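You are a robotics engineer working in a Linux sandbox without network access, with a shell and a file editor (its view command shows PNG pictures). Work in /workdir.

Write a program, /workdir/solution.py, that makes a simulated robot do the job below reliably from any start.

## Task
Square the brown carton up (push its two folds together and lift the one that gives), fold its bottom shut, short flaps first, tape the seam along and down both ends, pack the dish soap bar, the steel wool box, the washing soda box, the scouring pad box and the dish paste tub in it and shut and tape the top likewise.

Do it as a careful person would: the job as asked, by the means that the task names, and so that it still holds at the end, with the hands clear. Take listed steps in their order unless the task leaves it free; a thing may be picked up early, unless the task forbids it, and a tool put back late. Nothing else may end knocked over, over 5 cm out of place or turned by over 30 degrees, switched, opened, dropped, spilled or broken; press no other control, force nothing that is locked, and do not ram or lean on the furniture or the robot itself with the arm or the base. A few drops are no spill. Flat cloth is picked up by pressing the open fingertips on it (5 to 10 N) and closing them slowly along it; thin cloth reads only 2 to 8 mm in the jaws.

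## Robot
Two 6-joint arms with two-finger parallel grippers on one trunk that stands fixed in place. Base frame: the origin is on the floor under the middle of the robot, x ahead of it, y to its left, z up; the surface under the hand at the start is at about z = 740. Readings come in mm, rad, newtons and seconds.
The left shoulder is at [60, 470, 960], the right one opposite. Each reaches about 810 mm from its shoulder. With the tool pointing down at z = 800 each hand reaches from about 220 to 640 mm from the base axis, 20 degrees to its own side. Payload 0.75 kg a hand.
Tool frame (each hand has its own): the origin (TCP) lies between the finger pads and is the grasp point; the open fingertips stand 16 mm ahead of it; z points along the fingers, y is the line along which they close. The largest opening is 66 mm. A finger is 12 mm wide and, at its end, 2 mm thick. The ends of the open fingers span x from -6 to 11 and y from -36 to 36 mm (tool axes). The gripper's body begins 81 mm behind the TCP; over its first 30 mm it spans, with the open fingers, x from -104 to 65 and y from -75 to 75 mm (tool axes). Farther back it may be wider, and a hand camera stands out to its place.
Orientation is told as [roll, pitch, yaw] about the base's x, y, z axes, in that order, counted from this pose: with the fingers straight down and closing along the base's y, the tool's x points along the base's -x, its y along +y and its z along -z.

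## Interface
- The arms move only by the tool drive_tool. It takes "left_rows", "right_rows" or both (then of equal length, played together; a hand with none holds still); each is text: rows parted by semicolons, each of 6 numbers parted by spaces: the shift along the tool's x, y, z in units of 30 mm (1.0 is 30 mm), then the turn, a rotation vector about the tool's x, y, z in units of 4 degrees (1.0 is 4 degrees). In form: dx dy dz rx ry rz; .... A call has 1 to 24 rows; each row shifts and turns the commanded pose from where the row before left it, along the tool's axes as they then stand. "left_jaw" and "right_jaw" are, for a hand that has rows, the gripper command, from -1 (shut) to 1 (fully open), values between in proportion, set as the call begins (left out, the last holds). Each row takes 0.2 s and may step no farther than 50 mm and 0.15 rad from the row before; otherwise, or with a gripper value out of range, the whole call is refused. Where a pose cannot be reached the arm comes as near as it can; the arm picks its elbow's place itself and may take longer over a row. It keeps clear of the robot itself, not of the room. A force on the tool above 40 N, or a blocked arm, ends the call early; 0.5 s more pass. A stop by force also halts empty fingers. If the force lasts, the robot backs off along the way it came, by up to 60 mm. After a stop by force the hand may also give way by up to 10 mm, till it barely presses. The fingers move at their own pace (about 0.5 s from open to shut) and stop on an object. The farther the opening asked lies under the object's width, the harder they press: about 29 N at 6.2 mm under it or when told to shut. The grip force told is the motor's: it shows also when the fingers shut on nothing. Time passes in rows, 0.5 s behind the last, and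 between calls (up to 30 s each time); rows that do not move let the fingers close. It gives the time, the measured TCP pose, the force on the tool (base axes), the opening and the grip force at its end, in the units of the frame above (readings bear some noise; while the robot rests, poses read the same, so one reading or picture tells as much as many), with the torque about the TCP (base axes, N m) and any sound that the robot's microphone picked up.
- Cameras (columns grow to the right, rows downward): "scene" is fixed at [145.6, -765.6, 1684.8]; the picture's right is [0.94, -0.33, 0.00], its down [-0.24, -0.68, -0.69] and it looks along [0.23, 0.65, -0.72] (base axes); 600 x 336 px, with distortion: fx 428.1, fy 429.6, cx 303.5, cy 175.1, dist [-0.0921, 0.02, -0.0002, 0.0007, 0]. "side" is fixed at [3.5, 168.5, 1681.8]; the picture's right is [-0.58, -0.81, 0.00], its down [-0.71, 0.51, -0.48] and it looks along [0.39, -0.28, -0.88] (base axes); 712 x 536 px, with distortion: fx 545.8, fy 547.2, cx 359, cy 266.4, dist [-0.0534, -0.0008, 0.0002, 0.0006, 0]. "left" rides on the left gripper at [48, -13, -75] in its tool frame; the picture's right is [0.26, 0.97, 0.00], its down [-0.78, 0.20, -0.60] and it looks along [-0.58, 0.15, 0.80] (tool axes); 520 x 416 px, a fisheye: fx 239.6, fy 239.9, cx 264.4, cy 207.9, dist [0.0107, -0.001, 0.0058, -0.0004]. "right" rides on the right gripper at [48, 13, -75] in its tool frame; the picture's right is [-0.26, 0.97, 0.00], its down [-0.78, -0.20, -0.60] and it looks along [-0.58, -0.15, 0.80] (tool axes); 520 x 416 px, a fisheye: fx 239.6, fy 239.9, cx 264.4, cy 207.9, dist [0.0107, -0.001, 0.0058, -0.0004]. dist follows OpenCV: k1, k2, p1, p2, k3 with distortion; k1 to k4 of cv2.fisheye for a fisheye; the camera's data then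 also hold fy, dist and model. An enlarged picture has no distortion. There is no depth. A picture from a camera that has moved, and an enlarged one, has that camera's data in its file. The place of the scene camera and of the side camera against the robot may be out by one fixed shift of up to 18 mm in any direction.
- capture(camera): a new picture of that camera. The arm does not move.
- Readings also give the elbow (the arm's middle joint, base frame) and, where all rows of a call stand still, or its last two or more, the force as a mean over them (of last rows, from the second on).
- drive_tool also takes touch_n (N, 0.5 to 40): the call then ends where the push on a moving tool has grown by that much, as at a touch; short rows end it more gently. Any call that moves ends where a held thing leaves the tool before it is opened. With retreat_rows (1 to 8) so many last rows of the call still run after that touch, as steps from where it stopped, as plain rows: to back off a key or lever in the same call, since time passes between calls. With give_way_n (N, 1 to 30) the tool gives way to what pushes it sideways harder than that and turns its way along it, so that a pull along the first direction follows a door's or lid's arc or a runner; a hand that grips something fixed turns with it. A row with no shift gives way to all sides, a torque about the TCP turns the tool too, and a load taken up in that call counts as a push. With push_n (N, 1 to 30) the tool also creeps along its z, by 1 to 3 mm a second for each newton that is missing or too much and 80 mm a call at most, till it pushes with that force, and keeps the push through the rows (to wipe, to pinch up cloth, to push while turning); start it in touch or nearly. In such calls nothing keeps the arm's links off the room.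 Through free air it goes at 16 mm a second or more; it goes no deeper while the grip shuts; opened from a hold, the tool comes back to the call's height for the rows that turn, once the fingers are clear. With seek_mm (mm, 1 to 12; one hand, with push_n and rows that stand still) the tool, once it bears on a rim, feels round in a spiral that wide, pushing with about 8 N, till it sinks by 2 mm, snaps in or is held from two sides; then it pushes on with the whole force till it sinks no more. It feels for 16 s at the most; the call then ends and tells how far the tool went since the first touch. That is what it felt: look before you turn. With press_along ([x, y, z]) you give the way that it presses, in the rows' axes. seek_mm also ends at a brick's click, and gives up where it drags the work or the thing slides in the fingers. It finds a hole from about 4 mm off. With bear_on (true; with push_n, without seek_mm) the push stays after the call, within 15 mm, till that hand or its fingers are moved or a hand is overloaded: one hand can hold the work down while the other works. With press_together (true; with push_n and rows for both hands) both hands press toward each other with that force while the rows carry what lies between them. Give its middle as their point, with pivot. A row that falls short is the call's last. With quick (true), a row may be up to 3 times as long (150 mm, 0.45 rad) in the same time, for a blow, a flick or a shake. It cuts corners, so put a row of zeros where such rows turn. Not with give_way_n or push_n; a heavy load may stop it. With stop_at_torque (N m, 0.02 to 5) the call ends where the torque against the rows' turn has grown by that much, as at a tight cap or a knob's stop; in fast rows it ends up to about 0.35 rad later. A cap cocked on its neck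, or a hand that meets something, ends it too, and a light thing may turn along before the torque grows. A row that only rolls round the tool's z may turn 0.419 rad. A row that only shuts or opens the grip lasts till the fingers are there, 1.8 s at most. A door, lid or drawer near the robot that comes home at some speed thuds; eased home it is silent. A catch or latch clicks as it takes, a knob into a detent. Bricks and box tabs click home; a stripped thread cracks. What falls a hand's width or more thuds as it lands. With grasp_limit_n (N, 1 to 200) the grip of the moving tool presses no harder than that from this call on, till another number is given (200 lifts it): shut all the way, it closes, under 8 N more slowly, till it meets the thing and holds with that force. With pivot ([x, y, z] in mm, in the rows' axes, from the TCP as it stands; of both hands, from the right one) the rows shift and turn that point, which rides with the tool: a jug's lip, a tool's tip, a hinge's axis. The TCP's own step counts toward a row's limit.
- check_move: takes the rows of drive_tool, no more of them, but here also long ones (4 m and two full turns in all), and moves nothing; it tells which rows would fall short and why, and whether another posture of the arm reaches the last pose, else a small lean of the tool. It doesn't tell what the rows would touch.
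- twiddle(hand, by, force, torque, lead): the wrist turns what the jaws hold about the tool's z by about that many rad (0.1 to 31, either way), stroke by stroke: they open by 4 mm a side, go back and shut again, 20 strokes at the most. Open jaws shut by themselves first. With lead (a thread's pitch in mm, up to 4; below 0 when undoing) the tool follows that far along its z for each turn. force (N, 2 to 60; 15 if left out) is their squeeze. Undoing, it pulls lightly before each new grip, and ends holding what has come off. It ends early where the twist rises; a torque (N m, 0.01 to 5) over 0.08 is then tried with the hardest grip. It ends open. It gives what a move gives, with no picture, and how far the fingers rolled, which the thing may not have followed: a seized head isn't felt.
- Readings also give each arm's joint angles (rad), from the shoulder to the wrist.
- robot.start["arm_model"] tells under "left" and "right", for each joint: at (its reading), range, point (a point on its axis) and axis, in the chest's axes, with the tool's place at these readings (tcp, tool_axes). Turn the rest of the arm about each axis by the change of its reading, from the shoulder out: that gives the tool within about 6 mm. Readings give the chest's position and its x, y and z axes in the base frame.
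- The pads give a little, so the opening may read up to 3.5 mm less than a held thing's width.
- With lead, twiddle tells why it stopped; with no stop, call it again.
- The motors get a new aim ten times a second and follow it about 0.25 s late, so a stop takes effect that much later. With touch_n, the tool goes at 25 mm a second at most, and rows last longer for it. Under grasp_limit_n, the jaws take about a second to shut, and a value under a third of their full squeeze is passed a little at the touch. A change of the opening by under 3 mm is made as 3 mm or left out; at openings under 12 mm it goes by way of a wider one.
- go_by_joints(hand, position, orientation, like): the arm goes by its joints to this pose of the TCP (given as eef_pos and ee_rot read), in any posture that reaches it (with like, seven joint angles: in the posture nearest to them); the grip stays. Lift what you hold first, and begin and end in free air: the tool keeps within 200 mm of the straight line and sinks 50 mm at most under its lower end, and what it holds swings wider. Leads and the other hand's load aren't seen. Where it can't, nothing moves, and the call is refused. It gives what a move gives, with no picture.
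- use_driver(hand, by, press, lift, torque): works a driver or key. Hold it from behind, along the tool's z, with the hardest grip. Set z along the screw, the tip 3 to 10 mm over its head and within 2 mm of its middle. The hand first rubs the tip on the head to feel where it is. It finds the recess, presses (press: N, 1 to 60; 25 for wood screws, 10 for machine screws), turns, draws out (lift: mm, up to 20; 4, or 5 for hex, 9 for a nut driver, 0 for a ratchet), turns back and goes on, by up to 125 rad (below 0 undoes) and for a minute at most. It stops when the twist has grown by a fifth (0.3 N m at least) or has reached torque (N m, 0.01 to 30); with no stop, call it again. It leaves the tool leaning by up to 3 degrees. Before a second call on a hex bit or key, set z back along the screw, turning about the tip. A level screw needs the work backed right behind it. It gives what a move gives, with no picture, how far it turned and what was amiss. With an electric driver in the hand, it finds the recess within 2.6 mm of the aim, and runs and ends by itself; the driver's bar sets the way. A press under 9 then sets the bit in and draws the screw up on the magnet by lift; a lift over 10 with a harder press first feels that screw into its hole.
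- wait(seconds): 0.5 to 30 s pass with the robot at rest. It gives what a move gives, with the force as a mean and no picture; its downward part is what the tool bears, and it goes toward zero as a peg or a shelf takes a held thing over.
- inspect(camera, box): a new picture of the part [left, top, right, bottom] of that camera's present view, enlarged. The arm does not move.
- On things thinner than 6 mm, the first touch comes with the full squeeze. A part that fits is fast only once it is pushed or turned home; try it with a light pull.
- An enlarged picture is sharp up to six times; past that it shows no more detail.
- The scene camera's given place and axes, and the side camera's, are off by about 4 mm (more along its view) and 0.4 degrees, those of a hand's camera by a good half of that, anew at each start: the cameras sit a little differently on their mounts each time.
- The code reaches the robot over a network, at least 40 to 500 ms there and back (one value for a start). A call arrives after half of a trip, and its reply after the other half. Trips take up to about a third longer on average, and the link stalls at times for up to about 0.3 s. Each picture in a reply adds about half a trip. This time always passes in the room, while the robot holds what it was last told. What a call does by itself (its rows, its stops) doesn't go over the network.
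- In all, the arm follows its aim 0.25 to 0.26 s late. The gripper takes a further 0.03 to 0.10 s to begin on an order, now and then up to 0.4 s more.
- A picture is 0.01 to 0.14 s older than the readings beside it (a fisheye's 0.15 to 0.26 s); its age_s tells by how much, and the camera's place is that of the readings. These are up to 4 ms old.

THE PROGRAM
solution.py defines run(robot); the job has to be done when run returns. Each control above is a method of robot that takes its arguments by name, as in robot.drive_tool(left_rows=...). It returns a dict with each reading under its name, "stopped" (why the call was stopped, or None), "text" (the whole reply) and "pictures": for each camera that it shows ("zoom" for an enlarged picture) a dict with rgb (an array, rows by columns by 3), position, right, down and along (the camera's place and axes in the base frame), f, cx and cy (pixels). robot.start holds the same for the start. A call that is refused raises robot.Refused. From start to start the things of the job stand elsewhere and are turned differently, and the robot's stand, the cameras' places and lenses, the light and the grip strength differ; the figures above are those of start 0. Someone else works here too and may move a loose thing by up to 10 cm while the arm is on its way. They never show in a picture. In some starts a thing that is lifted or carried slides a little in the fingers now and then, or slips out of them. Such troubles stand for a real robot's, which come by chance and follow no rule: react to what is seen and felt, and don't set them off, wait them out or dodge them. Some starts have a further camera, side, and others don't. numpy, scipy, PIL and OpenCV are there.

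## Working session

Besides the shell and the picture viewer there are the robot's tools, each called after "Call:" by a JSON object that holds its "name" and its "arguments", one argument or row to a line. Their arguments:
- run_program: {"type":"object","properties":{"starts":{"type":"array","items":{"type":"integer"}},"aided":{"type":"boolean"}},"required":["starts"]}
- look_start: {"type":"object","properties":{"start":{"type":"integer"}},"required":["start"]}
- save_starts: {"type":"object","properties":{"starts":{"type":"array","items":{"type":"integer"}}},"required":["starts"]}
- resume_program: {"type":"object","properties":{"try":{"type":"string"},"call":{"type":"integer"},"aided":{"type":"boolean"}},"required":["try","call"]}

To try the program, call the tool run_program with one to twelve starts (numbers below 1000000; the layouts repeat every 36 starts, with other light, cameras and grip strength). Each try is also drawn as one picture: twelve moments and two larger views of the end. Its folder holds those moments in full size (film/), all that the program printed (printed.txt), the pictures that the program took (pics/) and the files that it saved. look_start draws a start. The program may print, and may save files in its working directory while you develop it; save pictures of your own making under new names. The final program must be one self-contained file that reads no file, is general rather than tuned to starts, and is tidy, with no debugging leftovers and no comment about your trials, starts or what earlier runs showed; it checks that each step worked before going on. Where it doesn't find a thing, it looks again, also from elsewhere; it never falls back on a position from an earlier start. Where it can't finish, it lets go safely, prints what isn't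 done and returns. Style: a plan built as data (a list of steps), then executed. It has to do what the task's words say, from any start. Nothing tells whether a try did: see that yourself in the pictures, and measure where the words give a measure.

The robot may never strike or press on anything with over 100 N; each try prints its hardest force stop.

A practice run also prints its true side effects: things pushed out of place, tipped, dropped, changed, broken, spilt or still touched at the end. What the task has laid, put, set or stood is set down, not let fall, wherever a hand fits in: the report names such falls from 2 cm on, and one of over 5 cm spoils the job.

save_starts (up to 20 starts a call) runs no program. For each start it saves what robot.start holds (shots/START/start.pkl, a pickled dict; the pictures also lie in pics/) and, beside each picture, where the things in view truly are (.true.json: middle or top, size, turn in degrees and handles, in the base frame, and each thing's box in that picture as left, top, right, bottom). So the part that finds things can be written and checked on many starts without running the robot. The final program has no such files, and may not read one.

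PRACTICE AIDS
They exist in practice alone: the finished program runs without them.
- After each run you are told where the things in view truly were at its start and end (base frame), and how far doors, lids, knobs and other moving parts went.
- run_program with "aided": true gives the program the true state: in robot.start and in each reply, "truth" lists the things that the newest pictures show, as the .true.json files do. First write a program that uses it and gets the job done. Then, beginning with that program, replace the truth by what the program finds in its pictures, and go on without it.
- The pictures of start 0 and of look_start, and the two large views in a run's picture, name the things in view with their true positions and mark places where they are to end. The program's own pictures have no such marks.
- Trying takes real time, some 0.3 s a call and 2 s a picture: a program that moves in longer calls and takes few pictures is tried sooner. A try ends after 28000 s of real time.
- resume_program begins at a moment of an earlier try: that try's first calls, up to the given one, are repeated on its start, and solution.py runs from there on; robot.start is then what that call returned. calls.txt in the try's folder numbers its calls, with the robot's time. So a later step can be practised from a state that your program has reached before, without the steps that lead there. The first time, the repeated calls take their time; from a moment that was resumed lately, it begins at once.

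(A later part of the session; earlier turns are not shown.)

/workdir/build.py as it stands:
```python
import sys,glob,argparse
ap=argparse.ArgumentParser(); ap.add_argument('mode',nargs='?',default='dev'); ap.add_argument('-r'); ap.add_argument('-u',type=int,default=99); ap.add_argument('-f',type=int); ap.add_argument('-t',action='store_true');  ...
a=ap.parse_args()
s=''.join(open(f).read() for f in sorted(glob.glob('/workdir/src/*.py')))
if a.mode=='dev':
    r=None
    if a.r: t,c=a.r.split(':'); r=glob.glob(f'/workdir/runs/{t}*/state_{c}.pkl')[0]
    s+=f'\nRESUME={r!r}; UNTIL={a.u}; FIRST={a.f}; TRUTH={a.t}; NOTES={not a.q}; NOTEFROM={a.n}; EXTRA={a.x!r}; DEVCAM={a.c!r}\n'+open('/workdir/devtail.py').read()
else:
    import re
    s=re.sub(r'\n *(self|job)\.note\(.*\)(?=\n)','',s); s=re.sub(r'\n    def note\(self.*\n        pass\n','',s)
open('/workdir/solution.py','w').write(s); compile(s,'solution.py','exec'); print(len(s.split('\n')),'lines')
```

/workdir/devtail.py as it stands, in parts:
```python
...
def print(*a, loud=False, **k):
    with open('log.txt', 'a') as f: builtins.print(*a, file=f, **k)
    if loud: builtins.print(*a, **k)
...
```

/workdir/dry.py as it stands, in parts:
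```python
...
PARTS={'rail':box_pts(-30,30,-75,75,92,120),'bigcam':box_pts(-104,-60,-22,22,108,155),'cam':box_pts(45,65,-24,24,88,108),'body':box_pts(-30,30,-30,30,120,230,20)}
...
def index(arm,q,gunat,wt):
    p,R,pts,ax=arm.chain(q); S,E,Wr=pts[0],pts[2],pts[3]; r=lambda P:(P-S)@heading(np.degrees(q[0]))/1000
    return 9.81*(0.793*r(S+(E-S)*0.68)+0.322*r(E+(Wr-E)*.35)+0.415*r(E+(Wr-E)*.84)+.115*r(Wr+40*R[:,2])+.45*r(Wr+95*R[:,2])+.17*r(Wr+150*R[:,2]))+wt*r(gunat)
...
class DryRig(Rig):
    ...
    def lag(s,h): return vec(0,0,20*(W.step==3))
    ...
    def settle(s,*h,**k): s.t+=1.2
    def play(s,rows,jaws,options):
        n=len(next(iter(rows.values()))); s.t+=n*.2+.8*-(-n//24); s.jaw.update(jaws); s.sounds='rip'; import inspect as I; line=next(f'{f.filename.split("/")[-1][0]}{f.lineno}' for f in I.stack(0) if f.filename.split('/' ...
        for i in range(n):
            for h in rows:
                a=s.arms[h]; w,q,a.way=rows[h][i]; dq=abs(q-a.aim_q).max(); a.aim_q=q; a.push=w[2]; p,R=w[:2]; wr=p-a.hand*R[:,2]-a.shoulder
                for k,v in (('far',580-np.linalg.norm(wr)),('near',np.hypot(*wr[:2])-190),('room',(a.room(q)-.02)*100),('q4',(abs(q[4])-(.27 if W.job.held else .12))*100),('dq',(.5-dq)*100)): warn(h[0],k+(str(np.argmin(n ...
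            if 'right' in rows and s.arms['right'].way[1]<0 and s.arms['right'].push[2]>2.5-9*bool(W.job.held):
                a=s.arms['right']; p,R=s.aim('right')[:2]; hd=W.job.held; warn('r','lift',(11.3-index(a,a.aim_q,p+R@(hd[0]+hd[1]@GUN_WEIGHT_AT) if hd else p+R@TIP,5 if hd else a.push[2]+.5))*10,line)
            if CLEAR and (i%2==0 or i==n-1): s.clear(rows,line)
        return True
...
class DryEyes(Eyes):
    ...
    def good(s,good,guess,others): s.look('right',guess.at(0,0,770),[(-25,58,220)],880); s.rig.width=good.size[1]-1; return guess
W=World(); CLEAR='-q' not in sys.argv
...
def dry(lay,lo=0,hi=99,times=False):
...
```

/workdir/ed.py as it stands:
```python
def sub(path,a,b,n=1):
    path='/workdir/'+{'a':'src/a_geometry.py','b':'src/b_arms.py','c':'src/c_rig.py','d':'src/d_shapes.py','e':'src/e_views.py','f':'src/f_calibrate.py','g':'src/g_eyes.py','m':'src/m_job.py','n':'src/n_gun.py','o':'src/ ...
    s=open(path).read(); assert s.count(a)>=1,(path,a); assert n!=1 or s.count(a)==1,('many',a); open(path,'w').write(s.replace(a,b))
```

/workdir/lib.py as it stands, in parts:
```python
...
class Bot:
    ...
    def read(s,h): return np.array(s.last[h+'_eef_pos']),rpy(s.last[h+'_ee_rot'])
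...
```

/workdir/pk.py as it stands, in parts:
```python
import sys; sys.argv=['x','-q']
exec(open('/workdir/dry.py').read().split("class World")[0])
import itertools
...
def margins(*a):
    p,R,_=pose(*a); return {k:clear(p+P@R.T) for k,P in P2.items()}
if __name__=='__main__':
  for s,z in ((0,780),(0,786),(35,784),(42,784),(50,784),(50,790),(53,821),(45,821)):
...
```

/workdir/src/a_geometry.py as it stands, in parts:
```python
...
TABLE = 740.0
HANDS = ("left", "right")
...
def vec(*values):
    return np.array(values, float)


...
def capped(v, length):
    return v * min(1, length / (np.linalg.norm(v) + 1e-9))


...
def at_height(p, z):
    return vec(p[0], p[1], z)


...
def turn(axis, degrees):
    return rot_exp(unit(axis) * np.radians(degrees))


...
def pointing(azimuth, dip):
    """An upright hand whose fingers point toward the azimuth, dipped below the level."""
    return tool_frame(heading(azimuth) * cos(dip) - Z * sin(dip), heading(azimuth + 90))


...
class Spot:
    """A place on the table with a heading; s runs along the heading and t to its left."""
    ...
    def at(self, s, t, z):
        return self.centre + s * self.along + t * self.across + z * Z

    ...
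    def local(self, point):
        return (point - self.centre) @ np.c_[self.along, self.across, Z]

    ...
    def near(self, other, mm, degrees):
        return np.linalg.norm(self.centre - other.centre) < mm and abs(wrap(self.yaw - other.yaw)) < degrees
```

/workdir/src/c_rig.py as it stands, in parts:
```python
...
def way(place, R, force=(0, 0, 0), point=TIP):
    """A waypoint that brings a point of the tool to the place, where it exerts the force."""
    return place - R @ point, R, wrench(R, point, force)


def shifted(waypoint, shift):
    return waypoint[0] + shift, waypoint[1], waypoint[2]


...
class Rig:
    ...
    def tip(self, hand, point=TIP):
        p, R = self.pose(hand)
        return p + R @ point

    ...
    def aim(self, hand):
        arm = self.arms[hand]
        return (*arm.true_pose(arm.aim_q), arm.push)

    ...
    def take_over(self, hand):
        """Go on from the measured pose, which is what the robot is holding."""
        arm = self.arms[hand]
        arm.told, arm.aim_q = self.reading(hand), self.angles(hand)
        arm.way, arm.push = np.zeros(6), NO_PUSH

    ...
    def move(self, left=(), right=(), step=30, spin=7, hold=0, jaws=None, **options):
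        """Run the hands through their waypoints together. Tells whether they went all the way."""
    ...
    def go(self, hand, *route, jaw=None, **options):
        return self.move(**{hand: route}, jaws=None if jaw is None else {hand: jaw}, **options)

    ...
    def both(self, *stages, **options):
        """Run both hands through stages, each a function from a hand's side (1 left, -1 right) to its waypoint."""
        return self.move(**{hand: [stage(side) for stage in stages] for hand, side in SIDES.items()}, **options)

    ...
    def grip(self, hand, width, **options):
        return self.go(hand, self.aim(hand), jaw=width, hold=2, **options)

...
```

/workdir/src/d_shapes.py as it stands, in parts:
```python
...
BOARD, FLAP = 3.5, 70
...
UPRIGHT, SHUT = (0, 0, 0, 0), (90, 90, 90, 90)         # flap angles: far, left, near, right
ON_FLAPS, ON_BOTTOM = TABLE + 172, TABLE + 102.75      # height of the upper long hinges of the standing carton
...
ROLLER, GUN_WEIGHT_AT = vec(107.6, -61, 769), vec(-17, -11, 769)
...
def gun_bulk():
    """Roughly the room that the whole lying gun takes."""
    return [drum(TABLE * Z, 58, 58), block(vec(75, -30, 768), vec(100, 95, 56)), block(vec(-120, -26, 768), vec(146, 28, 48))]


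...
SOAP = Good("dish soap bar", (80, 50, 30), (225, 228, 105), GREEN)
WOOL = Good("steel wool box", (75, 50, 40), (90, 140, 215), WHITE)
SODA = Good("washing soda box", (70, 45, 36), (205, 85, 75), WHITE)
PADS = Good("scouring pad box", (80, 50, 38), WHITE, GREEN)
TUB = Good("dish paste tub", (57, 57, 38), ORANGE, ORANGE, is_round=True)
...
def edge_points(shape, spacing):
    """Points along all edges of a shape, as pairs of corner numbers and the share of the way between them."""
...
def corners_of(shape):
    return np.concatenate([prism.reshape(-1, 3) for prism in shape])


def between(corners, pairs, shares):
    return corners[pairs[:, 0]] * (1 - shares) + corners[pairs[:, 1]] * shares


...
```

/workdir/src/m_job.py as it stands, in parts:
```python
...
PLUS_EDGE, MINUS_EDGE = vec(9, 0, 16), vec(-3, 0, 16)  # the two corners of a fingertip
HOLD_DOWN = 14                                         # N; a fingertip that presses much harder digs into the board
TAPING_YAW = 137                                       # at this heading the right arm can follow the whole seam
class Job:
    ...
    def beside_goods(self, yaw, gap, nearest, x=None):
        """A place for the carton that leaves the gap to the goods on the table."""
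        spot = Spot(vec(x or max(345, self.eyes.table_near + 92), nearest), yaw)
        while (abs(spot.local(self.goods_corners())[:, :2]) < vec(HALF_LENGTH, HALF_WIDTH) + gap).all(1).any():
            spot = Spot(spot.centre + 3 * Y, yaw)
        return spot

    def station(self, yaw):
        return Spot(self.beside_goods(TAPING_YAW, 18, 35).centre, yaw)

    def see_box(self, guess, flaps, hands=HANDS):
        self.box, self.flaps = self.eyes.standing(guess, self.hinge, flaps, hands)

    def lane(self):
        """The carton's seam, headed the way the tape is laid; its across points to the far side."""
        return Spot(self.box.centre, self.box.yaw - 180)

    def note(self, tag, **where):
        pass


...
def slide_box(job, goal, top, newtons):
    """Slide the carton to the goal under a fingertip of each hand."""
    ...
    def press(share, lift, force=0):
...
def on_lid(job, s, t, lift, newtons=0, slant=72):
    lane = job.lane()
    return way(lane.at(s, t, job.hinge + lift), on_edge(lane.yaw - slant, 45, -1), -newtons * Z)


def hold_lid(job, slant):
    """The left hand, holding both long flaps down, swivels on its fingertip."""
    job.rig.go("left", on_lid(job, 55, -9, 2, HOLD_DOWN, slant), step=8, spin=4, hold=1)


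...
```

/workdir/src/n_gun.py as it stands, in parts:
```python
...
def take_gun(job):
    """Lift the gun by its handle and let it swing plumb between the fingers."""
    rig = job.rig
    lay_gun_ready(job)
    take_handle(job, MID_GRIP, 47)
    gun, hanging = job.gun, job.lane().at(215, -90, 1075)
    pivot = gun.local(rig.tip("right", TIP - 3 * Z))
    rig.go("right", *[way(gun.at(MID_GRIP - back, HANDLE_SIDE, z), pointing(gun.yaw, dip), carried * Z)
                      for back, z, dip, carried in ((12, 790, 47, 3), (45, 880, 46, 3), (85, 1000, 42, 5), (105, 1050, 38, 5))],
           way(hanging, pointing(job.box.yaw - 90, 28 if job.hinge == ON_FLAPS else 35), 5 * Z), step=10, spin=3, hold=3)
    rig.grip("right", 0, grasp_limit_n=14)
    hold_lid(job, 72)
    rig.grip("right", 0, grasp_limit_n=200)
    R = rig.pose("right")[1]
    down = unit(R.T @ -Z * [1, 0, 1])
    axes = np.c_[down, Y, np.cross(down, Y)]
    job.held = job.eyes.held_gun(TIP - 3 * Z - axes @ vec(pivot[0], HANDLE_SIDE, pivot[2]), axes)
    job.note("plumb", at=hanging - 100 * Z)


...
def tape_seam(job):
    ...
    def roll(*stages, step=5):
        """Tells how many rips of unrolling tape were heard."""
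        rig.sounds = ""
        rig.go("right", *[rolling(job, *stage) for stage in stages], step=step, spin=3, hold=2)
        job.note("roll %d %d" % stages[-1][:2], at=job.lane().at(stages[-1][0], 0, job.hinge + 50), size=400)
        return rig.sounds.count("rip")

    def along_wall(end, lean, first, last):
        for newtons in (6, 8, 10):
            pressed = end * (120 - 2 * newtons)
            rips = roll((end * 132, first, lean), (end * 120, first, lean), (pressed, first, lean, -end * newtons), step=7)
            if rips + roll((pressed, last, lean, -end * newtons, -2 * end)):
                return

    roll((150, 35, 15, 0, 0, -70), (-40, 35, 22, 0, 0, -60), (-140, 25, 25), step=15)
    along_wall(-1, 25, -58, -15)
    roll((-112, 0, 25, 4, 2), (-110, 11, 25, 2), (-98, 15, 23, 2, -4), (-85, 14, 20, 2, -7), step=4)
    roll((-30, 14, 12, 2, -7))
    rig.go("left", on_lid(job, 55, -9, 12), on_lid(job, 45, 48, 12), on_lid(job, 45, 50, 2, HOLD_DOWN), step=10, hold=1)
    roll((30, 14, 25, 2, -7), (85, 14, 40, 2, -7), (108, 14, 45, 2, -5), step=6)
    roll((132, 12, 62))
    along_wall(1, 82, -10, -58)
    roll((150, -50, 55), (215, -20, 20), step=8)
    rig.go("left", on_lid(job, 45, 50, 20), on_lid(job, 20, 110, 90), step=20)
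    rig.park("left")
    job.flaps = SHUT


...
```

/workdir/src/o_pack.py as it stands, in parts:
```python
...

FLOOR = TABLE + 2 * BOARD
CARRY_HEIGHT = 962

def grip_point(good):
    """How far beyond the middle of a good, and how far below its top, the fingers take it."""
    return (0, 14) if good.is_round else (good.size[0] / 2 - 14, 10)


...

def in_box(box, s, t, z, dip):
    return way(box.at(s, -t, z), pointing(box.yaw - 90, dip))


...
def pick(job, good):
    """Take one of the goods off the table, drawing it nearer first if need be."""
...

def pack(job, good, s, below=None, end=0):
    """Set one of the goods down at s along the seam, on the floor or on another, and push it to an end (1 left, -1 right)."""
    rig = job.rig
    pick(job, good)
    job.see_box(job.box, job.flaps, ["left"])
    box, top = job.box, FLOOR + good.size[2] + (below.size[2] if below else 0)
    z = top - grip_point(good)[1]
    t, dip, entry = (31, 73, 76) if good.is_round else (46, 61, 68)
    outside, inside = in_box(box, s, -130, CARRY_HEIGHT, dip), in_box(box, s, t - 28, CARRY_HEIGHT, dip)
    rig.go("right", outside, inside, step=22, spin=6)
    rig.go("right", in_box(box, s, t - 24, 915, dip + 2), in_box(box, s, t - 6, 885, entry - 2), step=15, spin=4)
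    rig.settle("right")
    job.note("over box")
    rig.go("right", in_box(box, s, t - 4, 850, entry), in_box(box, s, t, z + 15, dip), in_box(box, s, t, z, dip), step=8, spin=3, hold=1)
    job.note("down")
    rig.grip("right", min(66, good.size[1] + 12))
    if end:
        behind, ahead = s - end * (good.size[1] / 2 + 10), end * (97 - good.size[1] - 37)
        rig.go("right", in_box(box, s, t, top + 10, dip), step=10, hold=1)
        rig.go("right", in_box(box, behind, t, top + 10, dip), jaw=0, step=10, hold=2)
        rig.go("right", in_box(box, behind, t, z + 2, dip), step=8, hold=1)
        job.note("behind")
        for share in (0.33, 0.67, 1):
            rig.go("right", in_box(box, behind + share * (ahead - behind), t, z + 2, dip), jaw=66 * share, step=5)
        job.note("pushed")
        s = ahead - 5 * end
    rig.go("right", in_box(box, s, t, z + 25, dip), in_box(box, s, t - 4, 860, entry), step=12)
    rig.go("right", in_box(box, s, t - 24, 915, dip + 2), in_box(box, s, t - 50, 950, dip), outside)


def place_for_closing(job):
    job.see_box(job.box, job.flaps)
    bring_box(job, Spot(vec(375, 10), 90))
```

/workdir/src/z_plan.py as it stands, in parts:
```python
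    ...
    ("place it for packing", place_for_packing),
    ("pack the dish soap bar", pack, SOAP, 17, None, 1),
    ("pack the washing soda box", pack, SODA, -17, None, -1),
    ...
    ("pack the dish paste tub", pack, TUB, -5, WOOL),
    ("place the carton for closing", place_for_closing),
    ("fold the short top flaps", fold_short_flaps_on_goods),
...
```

```bash
cd /workdir && python3 - <<'E'
from ed import sub
s=open('src/n_gun.py').read()
a=s.index('    def along_wall(end, lean'); b=s.index('    roll((150, -50, 55)')
s=s[:a]+'''    def along_wall(end, first, *rest):
        """Press the roller on an end wall and run it through the heights, each with its lean."""
        for newtons in (6, 8, 10):
            pressed = end * (120 - 2 * newtons)
            rips = roll((end * 132, *first), (end * 120, *first), (pressed, *first, -end * newtons), step=7)
            if rips + roll(*[(pressed, *stage, -end * newtons, -2 * end) for stage in rest]):
                return

    def along_top(*stages):
        """Press the roller on the lid and run it through the places, each with its lean."""
        for more in (0, 2, 4):
            if more:
                roll(*[(s, 24, lean) for s, lean in stages[::-1]], step=8)
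            if roll(*[(s, 12 - 2 * more, lean, 2, -np.interp(lean, [25, 42], [10, 7]) - more) for s, lean in stages], step=6) > 1:
                return

    roll((150, 35, 15, 0, 0, -70), (-40, 35, 18, 0, 0, -60), (-142, 25, 18), (-136, -20, 12), step=15)
    rig.settle("right")
    along_wall(-1, (-53, 8), (-32, 12), (-12, 21))
    roll((-126, -8, 22), (-126, 28, 22), (-93, 26, 21), step=7)
    rig.settle("right")
    along_top((-93, 21), (-30, 12))
    rig.go("left", on_lid(job, 55, -9, 18), on_lid(job, 45, 48, 18), on_lid(job, 45, 50, 2, 8), step=10, hold=1)
    along_top((-30, 12), (40, 27))
    along_top((40, 27), (85, 40), (106, 45))
    roll((132, 12, 62))
    along_wall(1, (-10, 82), (-58, 82))
'''+s[b:]
s=s.replace('''    hold_lid(job, 72)
    rig.grip("right", 0, grasp_limit_n=200)
''','''    hold_lid(job, 72)
    rig.grip("right", 0, grasp_limit_n=200)
    rig.arms["right"].trim = np.zeros(6)
''')
open('src/n_gun.py','w').write(s)
sub('m','HOLD_DOWN = 14 ','HOLD_DOWN = 12 ')
# slide_box: work off the lag
sub('m','''step=10, hold=2)
    rig.both(press(1, 10), press(1, 60), step=20)''','''step=10, hold=2)
    short = {hand: at_height(capped(rig.lag(hand), 12), 0) for hand in HANDS}
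    rig.move(*[[shifted(rig.aim(hand), -short[hand])] for hand in HANDS], step=5, hold=1)
    rig.both(press(1, 10), press(1, 60), step=20)''')
sub('m','''    rig = job.rig
    for _ in range(3):
        if job.box.near(job.station(90), 25, 12):
            break
        slide_box(job, job.station(90), ON_FLAPS + BOARD, 6)
        job.see_box(job.station(90), SHUT)
    start, goal = job.box, job.beside_goods(90, 18, 10)
''','''    rig, x = job.rig, max(370, job.eyes.table_near + 95)
    square = Spot(vec(x, job.station(90).centre[1]), 89)
    for _ in range(4):
        if job.box.near(square, 15, 5):
            break
        slide_box(job, square, ON_FLAPS + BOARD, 7)
        job.see_box(square, SHUT)
    start, goal = job.box, job.beside_goods(90, 18, 10, x)
''')
s=open('src/o_pack.py').read()
s=s.replace('''FLOOR = TABLE + 2 * BOARD
''','').replace('return (0, 14) if good.is_round else (good.size[0] / 2 - 14, 10)','return (0, 13) if good.is_round else (good.size[0] / 2 - 14, 9)')
s=s.replace('''def in_box(box, s, t, z, dip):
    return way(box.at(s, -t, z), pointing(box.yaw - 90, dip))
''','''def in_box(box, s, t, z, dip, lean=0):
    return way(box.at(s, -t, z), turn(box.across, -lean) @ pointing(box.yaw - 90, dip))
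''')
a=s.index('def pack(job'); b=s.index('def place_for_closing')
s=s[:a]+'''def pack(job, good, s, t, z, dip):
    """Set one of the goods down in the carton, the fingertips at s along the seam, t beyond it and the height z."""
    rig = job.rig
    pick(job, good)
    job.see_box(job.box, job.flaps, ["left"])
    box, lean, entry = job.box, 0.43 * s, max(68, dip + 2)
    outside = in_box(box, s / 4, -130, CARRY_HEIGHT, dip)
    descent = [in_box(box, s / 4, t - 30, CARRY_HEIGHT, dip), in_box(box, 0.7 * s, t - 22, 925, dip + 2, lean),
               in_box(box, 0.8 * s, t - 6, 885, entry - 2, lean), in_box(box, 0.85 * s, t - 3, 850, entry, lean),
               in_box(box, 0.95 * s, t, z + 15, dip + 1, lean)]
    rig.go("right", outside, descent[0], step=22, spin=6)
    rig.go("right", *descent[1:3], step=15, spin=4)
    rig.settle("right")
    job.note("over box")
    rig.go("right", *descent[3:], in_box(box, s, t, z, dip, lean), step=8, spin=3, hold=1)
    job.note("down")
    rig.grip("right", min(66, good.size[1] + 14))
    job.note("let go")
    rig.go("right", *descent[:2:-1], step=12)
    rig.go("right", *descent[2::-1], outside)


'''+s[b:]
open('src/o_pack.py','w').write(s)
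s=open('src/z_plan.py').read()
a=s.index('    ("pack the dish soap'); b=s.index('    ("place the carton for closing')
s=s[:a]+'''    ("pack the dish soap bar at the left end", pack, SOAP, 50, 44, 784, 61),
    ("pack the scouring pad box at the right end", pack, PADS, -50, 44, 786, 61),
    ("pack the washing soda box between them", pack, SODA, 0, 48, 780, 59),
    ("pack the steel wool box on the scouring pads", pack, WOOL, -54, 44, 825, 65),
    ("pack the dish paste tub on the washing soda", pack, TUB, -2, 29, 807, 69),
'''+s[b:]
open('src/z_plan.py','w').write(s)
E
python3 - <<'E'
exec(open('/workdir/pk.py').read().replace("__name__=='__main__'","0"))
for s,t,z,dip in ((50,44,784,61),(50,44,786,61),(0,48,780,59),(54,44,825,65),(2,29,807,69),(2,29,807,72)):
    lean,entry=.43*s,max(68,dip+2)
    print(s,t,z,[min((round(v),k[:3]) for k,v in margins(*a).items()) for a in ((.7*s,t-22,925,dip+2,lean),(.8*s,t-6,885,entry-2,lean),(.85*s,t-3,850,entry,lean),(.9*s,t-1.5,(865+z)/2,(entry+dip+1)/2,lean),(.95*s,t,z+15,dip+1,lean),(s,t,z,dip,lean))])
E
python3 mont.py v/a.png 3 1 runs/069_start9/pics/244_right.png runs/069_start9/pics/246_right.png runs/069_start9/pics/248_right.png; sed -i "s/s.sounds='rip'/s.sounds='rip rip'/" dry.py; python3 dry.py 20 24 33 9 4 0 8:19
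```

```text
50 44 784 [(50, 'cam'), (21, 'cam'), (13, 'cam'), (11, 'cam'), (4, 'big'), (-6, 'big')]
50 44 786 [(50, 'cam'), (21, 'cam'), (13, 'cam'), (11, 'cam'), (6, 'big'), (-4, 'big')]
0 48 780 [(59, 'cam'), (34, 'cam'), (21, 'cam'), (13, 'cam'), (10, 'cam'), (6, 'big')]
54 44 825 [(55, 'cam'), (21, 'cam'), (13, 'cam'), (13, 'cam'), (13, 'cam'), (12, 'cam')]
2 29 807 [(75, 'cam'), (32, 'cam'), (8, 'cam'), (5, 'cam'), (4, 'cam'), (2, 'cam')]
2 29 807 [(79, 'cam'), (37, 'cam'), (13, 'cam'), (10, 'cam'), (8, 'cam'), (7, 'cam')]
9 b hands n=6 33:-25 4:-25 24:-25 9:-25 n170,n196
9 r lift n=2 24:-4 33:-1 n170
10 r lift n=6 24:-12 0:-12 33:-11 20:-8 n224,n92
14 r bigcam-box n=6 9:-5 4:-5 0:-5 24:-5 o78,o80,o82
14 r body-box n=6 9:-4 4:-4 0:-4 33:-4 o78,o80
14 r far n=2 33:-16 24:-8 o75,o78,o82,o83
14 r near n=1 4:-12 g34,o49
15 r bigcam-box n=6 24:-5 33:-5 20:-5 4:-5 o78,o80,o82
15 r body-box n=6 33:-3 20:-3 24:-3 9:-3 o78,o80
16 r far n=1 33:-6 o75,o78,o82,o83
16 r q4 n=1 33:-11 n21,n22,n23
17 r far n=1 33:-5 o74,o75,o83
18 r cam-box n=6 24:-2 33:-2 20:-2 9:-2 o78,o80,o82
```

View /workdir/v/a.png

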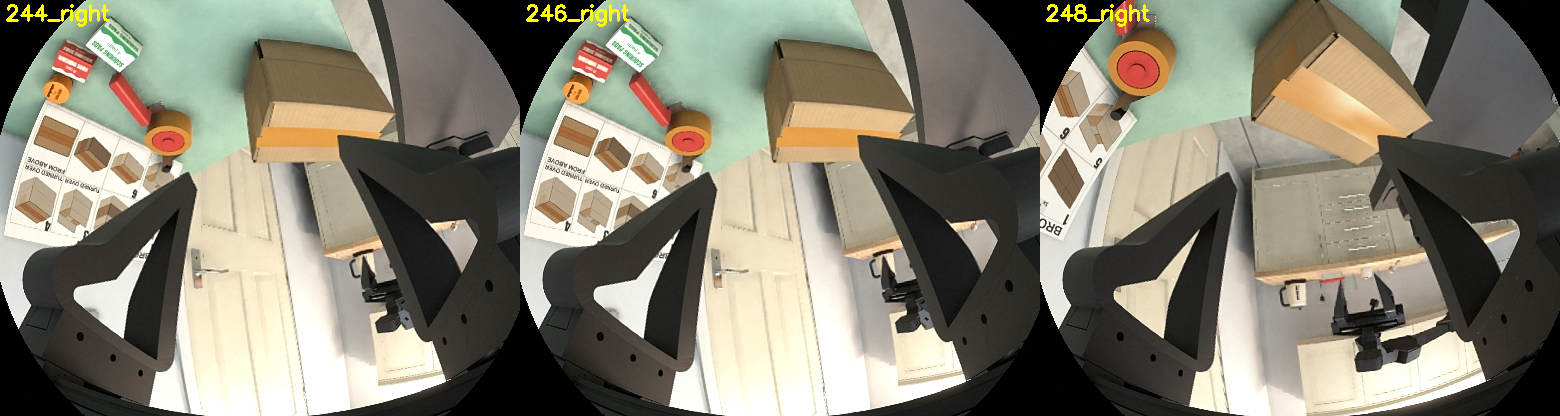

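```bash
cd /workdir && for s in 9 4 24 20; do echo "-- $s"; grep -h ' tape:' runs/069_start$s/log.txt | sed 's/.*tape: //; s/-9.0/_/g; s/, \[\(_, \)*_\]//g; s/0\././g; s/,//g' | cut -c1-230; done; python3 - <<'E'
from ed import sub
sub('z','SOAP, 50, 44, 784, 61','SOAP, 50, 42, 785, 60'); sub('z','PADS, -50, 44, 786, 61','PADS, -50, 42, 787, 60'); sub('z','TUB, -2, 29, 807, 69','TUB, -2, 29, 807, 72')
sub('o','box, lean, entry = job.box, 0.43 * s,','box, lean, entry = job.box, 0.42 * s,')
E
sed -n '170p;196p' src/n_gun.py | cut -c1-150
```

```text
-- 9
[[.87 .88 .12]]
[[.69 .7 .76 .76 .75 .79 .76 .77 .77 .75] [.58 .59 .59 .62 .63 .62 _ _ _ _] [.25 .25 .15 .08 .12 .3 .3 .29 _ _]]
[[.21 .2 .19]]
-- 4
-- 24
[[.48 .42 .07]]
[[.05 -.01 -.02 .26 .73 .0 -.0 -.01 -.01 .01] [.01 .01 .0 .54 .41 .0 .0 _ _ _]]
[[_ _ _]]
-- 20
[[_ _ _]]
[[.28 .0 .02 .02 .01 -.0 .0 -.01 -.02 .02] [-.01 -.0 .02 .01 -.0 .01 .01 .01 .0 .01]]
[[_ _ _]]
        rig.go("right", *[rolling(job, *stage) for stage in stages], step=step, spin=3, hold=2)
    rig.go("left", on_lid(job, 55, -9, 18), on_lid(job, 45, 48, 18), on_lid(job, 45, 50, 2, 8), step=10, hold=1)
```

```bash
cd /workdir
cat > dh.py <<'E'
import sys; A=sys.argv[1:]; sys.argv=['x']
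exec(open('/workdir/dry.py').read().split("if __name__")[0])
from scipy.spatial import cKDTree
G=gun_bulk(); 
def dense(prism):
    pairs,sh=edge_points([prism],8); return between(corners_of([prism]),pairs,sh)
FING=np.array([[x*(3+d*.36)+3,y*(2+min(d,70)*.35),16-d] for d in range(0,92,8) for x in (-1,1) for y in (-1,1)])
def clear(s,hands,line):
    j=W.job; cl={}
    for h in HANDS: p,R=s.aim(h)[:2]; cl[h]={k:p+P@R.T for k,P in dict(PARTS,fing=FING).items()}
    if j.held:
        for n,b in zip(('roll','head','handle'),G): cl['right'][n]=p+(j.held[0]+dense(b)@j.held[1].T)@R.T
        d=min((cKDTree(a).query(b)[0].min(),ka,kb) for ka,a in cl['left'].items() for kb,b in cl['right'].items()); r=j.lane().local(p+R@(j.held[0]+j.held[1]@ROLLER))-j.hinge*Z
        if d[0]<22: print(line,np.int32(r),'L',np.int32(j.lane().local(s.tip('left'))-j.hinge*Z),round(d[0]),d[1:])
DryRig.clear=clear
dry(int(A[0]),int(A[1]),int(A[2]))
E
python3 dh.py 20 9 9 | awk 'NR%2==1'
```

```text
n170 [-67   0  11] L [55 -8  1] 10 ('cam', 'head')
n170 [-30   0  12] L [55 -8  1] 2 ('cam', 'roll')
n196 [-30   0  12] L [54 -8  7] 3 ('cam', 'head')
n196 [-30   0  12] L [51 10 17] 6 ('cam', 'roll')
n170 [27  0 10] L [44 50  2] 21 ('fing', 'head')
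n170 [50  0 10] L [44 50  2] 22 ('fing', 'head')
n170 [61  0 10] L [44 50  2] 21 ('fing', 'head')
n170 [73  0 10] L [44 50  2] 22 ('fing', 'head')
```

```bash
cd /workdir && for s in 9 24; do echo "-- $s"; awk '/== 8 /{f=1} f{print} /== 9 /{if(f)exit}' runs/069_start$s/log.txt | grep -E 'heard|^#' | sed -E 's/^#[0-9]+ (roll [-0-9]+ [-0-9]+):.*/<\1>/; s/.*heard//; s/ *\([^)]*\)//g' | tr '\n' ' ' | cut -c1-900; echo; done
```

```text
-- 9
<roll -140 25> <roll -108 -58> <roll -108 -15> <roll -104 -58> : rip <roll -104 -15> : rip <roll -85 14> : rip <roll -30 14> : rip, rip, rip : rip, rip, rip <roll 108 14> <roll 132 12> : rip <roll 108 -10> : rip <roll 108 -58> : snap <roll 215 -20> 

-- 24
<roll -140 25> <roll -108 -58> <roll -108 -15> <roll -104 -58> : rip <roll -104 -15> <roll -85 14> <roll -30 14> : snap : rip, rip : snap <roll 108 14> <roll 132 12> <roll 108 -10> <roll 108 -58> <roll 104 -10> <roll 104 -58> <roll 100 -10> <roll 100 -58> <roll 215 -20> 
```

```bash
cd /workdir && python3 - <<'E'
from ed import sub
sub('n','def along_top(*stages):','def along_top(rips, *stages):')
sub('n','''for s, lean in stages], step=6) > 1:''','''for s, lean in stages], step=6) >= rips:''')
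sub('n','along_top((-93, 21), (-30, 12))','along_top(1, (-93, 21), (-45, 11))')
sub('n','along_top((-30, 12), (40, 27))','along_top(2, (-45, 11), (-20, 12), (35, 26))')
sub('n','along_top((40, 27), (85, 40), (106, 45))','along_top(2, (35, 26), (85, 40), (106, 45))')
sub('c','''            for hand in HANDS:
                self.take_over(hand)
            return
''','''            holding = {hand: [self.aim(hand)] for hand in HANDS if hand not in hands and self.arms[hand].push.any()}
            for hand in HANDS:
                self.take_over(hand)
            if holding:
                self.move(**holding, step=10)
            return
''')
sub('m','102, 2, 18, t=-25','102, 1, 14, t=-25')
sub('g','np.ma.median(contrast, axis=0).filled(0) > 0.3','contrast.max(0).filled(0) > 0.15')
E
python3 build.py -n 7
```

```text
1832 lines
```

Call:
{"name": "run_program", "arguments": {
  "starts": [20,24,0,33,1,5,9,4,32,15],
  "aided": true
}}

```text
start 20: the program ran to its end; ended at 1039 s after 570 calls; force stops 0; side effects: ct pads broken; ct gun is still touched; ct gun does not stay where it was left; picture: runs/071_start20/film.png
truly, at the start (base frame, mm): brown carton middle [441.0, 70.0, 742.0], turned -90.0 degrees; dish soap bar middle [344.0, -255.0, 755.0], turned -88.0 degrees; brown carton inside top [396.0, 70.0, 813.0], turned -90.0 degrees; steel wool box middle [425.0, -255.0, 760.0], turned -92.0 degrees; washing soda box middle [506.0, -255.0, 758.0], turned -89.0 degrees; scouring pad box middle [587.0, -255.0, 759.0], turned -91.0 degrees; dish paste tub middle [650.0, -343.0, 759.0], turned -104.0 degrees; brown carton left wall middle [441.0, 100.0, 748.0], turned to 2.0 degrees (shut 90.0, open 0.0); brown carton left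 bottom flap middle [359.0, 100.0, 748.0], turned to 0.0 degrees (shut 90.0, open 0.0); folded blue t-shirt middle [461.0, -424.0, 770.0], turned -89.0 degrees; brown carton front bottom flap middle [355.0, 70.0, 742.0], turned to 0.0 degrees (shut 90.0, open 0.0); folded cream t-shirt middle [467.0, -419.0, 750.0], turned -91.0 degrees; brown carton left top flap middle [523.0, 100.0, 748.0], turned to 0.0 degrees (shut 90.0, open 0.0); brown carton front top flap middle [527.0, 70.0, 742.0], turned to 0.0 degrees (shut 90.0, open 0.0); brown carton back wall middle [441.0, -70.0, 751.0], turned to 178.0 degrees (shut 90.0, open 0.0); brown carton back bottom flap middle [355.0, -70.0, 751.0], turned to 0.0 degrees (shut 90.0, open 0.0)
truly, at the end (base frame, mm): brown carton middle [346.0, -371.0, 792.0], turned -169.0 degrees; dish soap bar middle [389.0, -300.0, 763.0], turned 102.0 degrees; brown carton inside top [332.0, -300.0, 749.0], turned -169.0 degrees; steel wool box middle [262.0, -329.0, 806.0], turned 103.0 degrees; washing soda box middle [333.0, -324.0, 762.0], turned 104.0 degrees; scouring pad box middle [271.0, -327.0, 767.0], turned 103.0 degrees; dish paste tub middle [334.0, -325.0, 799.0], turned 167.0 degrees; red tape gun middle [651.0, -42.0, 924.0], turned 60.0 degrees; carton leaflet middle [895.0, -60.0, 873.0], turned -90.0 degrees; brown carton left top flap middle [394.0, -290.0, 840.0], turned to 89.1 degrees (shut 90.0, open 0.0); brown carton left wall middle [429.0, -281.0, 793.0], turned to 87.3 degrees (shut 90.0, open 0.0); light switch rocker middle [984.0, -50.0, 1193.0], turned to 7.0 degrees (shut -7.0, open 7.0); brown carton back top flap middle [317.0, -260.0, 866.0], turned to 52.7 degrees (shut 90.0, open 0.0); brown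 carton left bottom flap middle [394.0, -289.0, 746.0], turned to 89.6 degrees (shut 90.0, open 0.0); brown carton front top flap middle [341.0, -345.0, 866.0], turned to 49.5 degrees (shut 90.0, open 0.0); brown carton back wall middle [312.0, -231.0, 794.0], turned to 92.7 degrees (shut 90.0, open 0.0)
truly, parts that move: brown carton left wall turns from 90 (shut) to 0 (open) degrees: 2 at the start, 2 to 135 on the way, 87.3 at the end; brown carton left bottom flap turns from 90 (shut) to 0 (open) degrees: 0 at the start, 0 to 148 on the way, 89.6 at the end; brown carton front bottom flap turns from 90 (shut) to 0 (open) degrees: 0 at the start, 0 to 90.4 on the way, 89.4 at the end; brown carton left top flap turns from 90 (shut) to 0 (open) degrees: 0 at the start, 0 to 147.4 on the way, 89.1 at the end; brown carton front top flap turns from 90 (shut) to 0 (open) degrees: 0 at the start, -5.1 to 90 on the way, 49.5 at the end; brown carton back wall turns from 90 (shut) to 0 (open) degrees: 178 at the start, 45 to 178 on the way, 92.7 at the end; brown carton back bottom flap turns from 90 (shut) to 0 (open) degrees: 0 at the start, -7.4 to 90.4 on the way, 89.3 at the end; brown carton right bottom flap turns from 90 (shut) to 0 (open) degrees: -0 at the start, -0 to 148.1 on the way, 89.7 at the end
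Traceback (most recent call last):
  File "solution.py", line 1826, in run
    action(job, *arguments)
    ~~~~~~^^^^^^^^^^^^^^^^^
  File "solution.py", line 1565, in lay_gun_down
    job.note("tilted", at=gun.at(-20, 0, 850))
    ~~~~~~~~^^^^^^^^^^^^^^^^^^^^^^^^^^^^^^^^^^
  File "solution.py", line 1785, in note
    print(f'#{rig.n} {tag}:', *[f"{h[0]}{rig.tip(h)} d{rig.pose(h)[0]-rig.aim(h)[0]} F{rig.force(h).round()}" for h in HANDS if np.linalg.norm(rig.aim(h)[0] - PARKED[h][0]) > 1], angles_of(T), *([f'box{b[0]} {b[1]:.0f}' + (f' tilt{tl}' if tl not in (90, None) else '')] if b else []), *(goods_of(T, b) if 13 < getattr(job, 'step', 0) < 22 else []))
                                                                                                                                                                                   ~~~~~~~~~^^^
  File "solution.py", line 1765, in angles_of
    return ' '.join(f"{nm(n)}={t['now']:.0f}" for n, t in sorted(T.items(), key=lambda x: x[0].split()[-2:][0] * ('flap' in x[0]) + x[0]) if 'now' in t and (abs(t['now']) > 2.5) and not ('wall' in n and (n != 'left wall' or 86 < t['now'] < 92)))
           ~~~~~~~~^^^^^^^^^^^^^^^^^^^^^^^^^^^^^^^^^^^^^^^^^^^^^^^^^^^^^^^^^^^^^^^^^^^^^^^^^^^^^^^^^^^^^^^^^^^^^^^^^^^^^^^^^^^^^^^^^^^^^^^^^^^^^^^^^^^^^^^^^^^^^^^^^^^^^^^^^^^^^^^^^^^^^^^^^^^^^^^^^^^^^^^^^^^^^^^^^^^^^^^^^^^^^^^^^^^^^^^^^^^^^^^^^^
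  File "solution.py", line 1765, in <genexpr>
    return ' '.join(f"{nm(n)}={t['now']:.0f}" for n, t in sorted(T.items(), key=lambda x: x[0].split()[-2:][0] * ('flap' in x[0]) + x[0]) if 'now' in t and (abs(t['now']) > 2.5) and not ('wall' in n and (n != 'left wall' or 86 < t['now'] < 92)))
                       ~~^^^
  File "solution.py", line 1764, in <lambda>
    nm = lambda n: ''.join({'left': 'L', 'right': 'R', 'front': 'F', 'back': 'K', 'top': 't', 'bottom': 'b', 'wall': 'w', 'flap': ''}[w] for w in n.split())
                   ~~~~~~~^^^^^^^^^^^^^^^^^^^^^^^^^^^^^^^^^^^^^^^^^^^^^^^^^^^^^^^^^^^^^^^^^^^^^^^^^^^^^^^^^^^^^^^^^^^^^^^^^^^^^^^^^^^^^^^^^^^^^^^^^^^^^^^^^^
  File "solution.py", line 1764, in <genexpr>
    nm = lambda n: ''.join({'left': 'L', 'right': 'R', 'front': 'F', 'back': 'K', 'top': 't', 'bottom': 'b', 'wall': 'w', 'flap': ''}[w] for w in n.split())
                           ~~~~~~~~~~~~~~~~~~~~~~~~~~~~~~~~~~~~~~~~~~~~~~~~~~~~~~~~~~~~~~~~~~~~~~~~~~~~~~~~~~~~~~~~~~~~~~~~~~~~~~~~~~^^^
KeyError: 'light'

start 24: the program ran to its end; ended at 557 s after 274 calls; force stops 3, the hardest at 40 N; side effects: none; picture: runs/071_start24/film.png
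truly, at the start (base frame, mm): brown carton middle [308.0, 212.0, 742.0], turned -85.0 degrees; dish soap bar middle [297.0, -90.0, 755.0], turned -92.0 degrees; brown carton inside top [264.0, 208.0, 813.0], turned -85.0 degrees; steel wool box middle [373.0, -79.0, 760.0], turned -95.0 degrees; washing soda box middle [460.0, -71.0, 758.0], turned -87.0 degrees; scouring pad box middle [595.0, -99.0, 759.0], turned -114.0 degrees; dish paste tub middle [596.0, -249.0, 759.0], turned -94.0 degrees; brown carton left top flap middle [388.0, 250.0, 748.0], turned to 0.0 degrees (shut 90.0, open 0.0); brown carton front top flap middle [394.0, 220.0, 742.0], turned to 0.0 degrees (shut 90.0, open 0.0); brown carton left wall middle [306.0, 242.0, 748.0], turned to 2.0 degrees (shut 90.0, open 0.0); brown carton back top flap middle [407.0, 81.0, 751.0], turned to 0.0 degrees (shut 90.0, open 0.0); brown carton left bottom flap middle [223.0, 234.0, 748.0], turned to 0.0 degrees (shut 90.0, open 0.0); brown carton back wall middle [321.0, 73.0, 751.0], turned to 178.0 degrees (shut 90.0, open 0.0); brown carton front bottom flap middle [222.0, 204.0, 742.0], turned to 0.0 degrees (shut 90.0, open 0.0); red tape gun middle [600.0, 167.0, 769.0], turned 94.0 degrees; brown carton right bottom flap middle [242.0, 35.0, 744.0], turned to -0.0 degrees (shut 90.0, open 0.0)
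truly, at the end (base frame, mm): brown carton middle [484.0, 169.0, 861.0], turned 18.0 degrees; dish soap bar middle [297.0, -90.0, 755.0], turned -92.0 degrees; brown carton inside top [462.0, 237.0, 906.0], turned 18.0 degrees; steel wool box middle [373.0, -79.0, 760.0], turned -95.0 degrees; washing soda box middle [460.0, -71.0, 758.0], turned -87.0 degrees; scouring pad box middle [585.0, -105.0, 759.0], turned -103.0 degrees; dish paste tub middle [596.0, -249.0, 759.0], turned -94.0 degrees; brown carton back bottom flap middle [455.0, 281.0, 934.0], turned to 51.6 degrees (shut 90.0, open 0.0); brown carton left bottom flap middle [403.0, 216.0, 909.0], turned to 89.1 degrees (shut 90.0, open 0.0); brown carton front bottom flap middle [476.0, 196.0, 934.0], turned to 53.0 degrees (shut 90.0, open 0.0); brown carton left wall middle [368.0, 207.0, 861.0], turned to 87.2 degrees (shut 90.0, open 0.0); brown carton back wall middle [446.0, 308.0, 861.0], turned to 92.8 degrees (shut 90.0, open 0.0); brown carton right bottom flap middle [528.0, 261.0, 909.0], turned to 88.9 degrees (shut 90.0, open 0.0); brown carton left top flap middle [369.0, 207.0, 779.0], turned to 1.2 degrees (shut 90.0, open 0.0); brown carton right wall middle [562.0, 270.0, 861.0], turned to 87.2 degrees (shut 90.0, open 0.0); folded blue t-shirt middle [411.0, -274.0, 770.0], turned -89.0 degrees
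truly, parts that move: brown carton left top flap turns from 90 (shut) to 0 (open) degrees: 0 at the start, 0 to 1.2 on the way, 1.2 at the end; brown carton front top flap turns from 90 (shut) to 0 (open) degrees: 0 at the start, -1.1 to 6.8 on the way, -0.8 at the end; brown carton left wall turns from 90 (shut) to 0 (open) degrees: 2 at the start, 2 to 135 on the way, 87.2 at the end; brown carton back top flap turns from 90 (shut) to 0 (open) degrees: 0 at the start, 0 to 3.1 on the way, 1.5 at the end; brown carton left bottom flap turns from 90 (shut) to 0 (open) degrees: 0 at the start, 0 to 147.3 on the way, 89.1 at the end; brown carton back wall turns from 90 (shut) to 0 (open) degrees: 178 at the start, 45 to 178 on the way, 92.8 at the end; brown carton front bottom flap turns from 90 (shut) to 0 (open) degrees: 0 at the start, -0.1 to 90.5 on the way, 53 at the end; brown carton right bottom flap turns from 90 (shut) to 0 (open) degrees: -0 at the start, -0 to 147.5 on the way, 88.9 at the end
TROUBLE in 11 check the tape : the standing carton was not found

start 0: the program ran to its end; ended at 1151 s after 600 calls; force stops 0; side effects: none; picture: runs/071_start0/film.png
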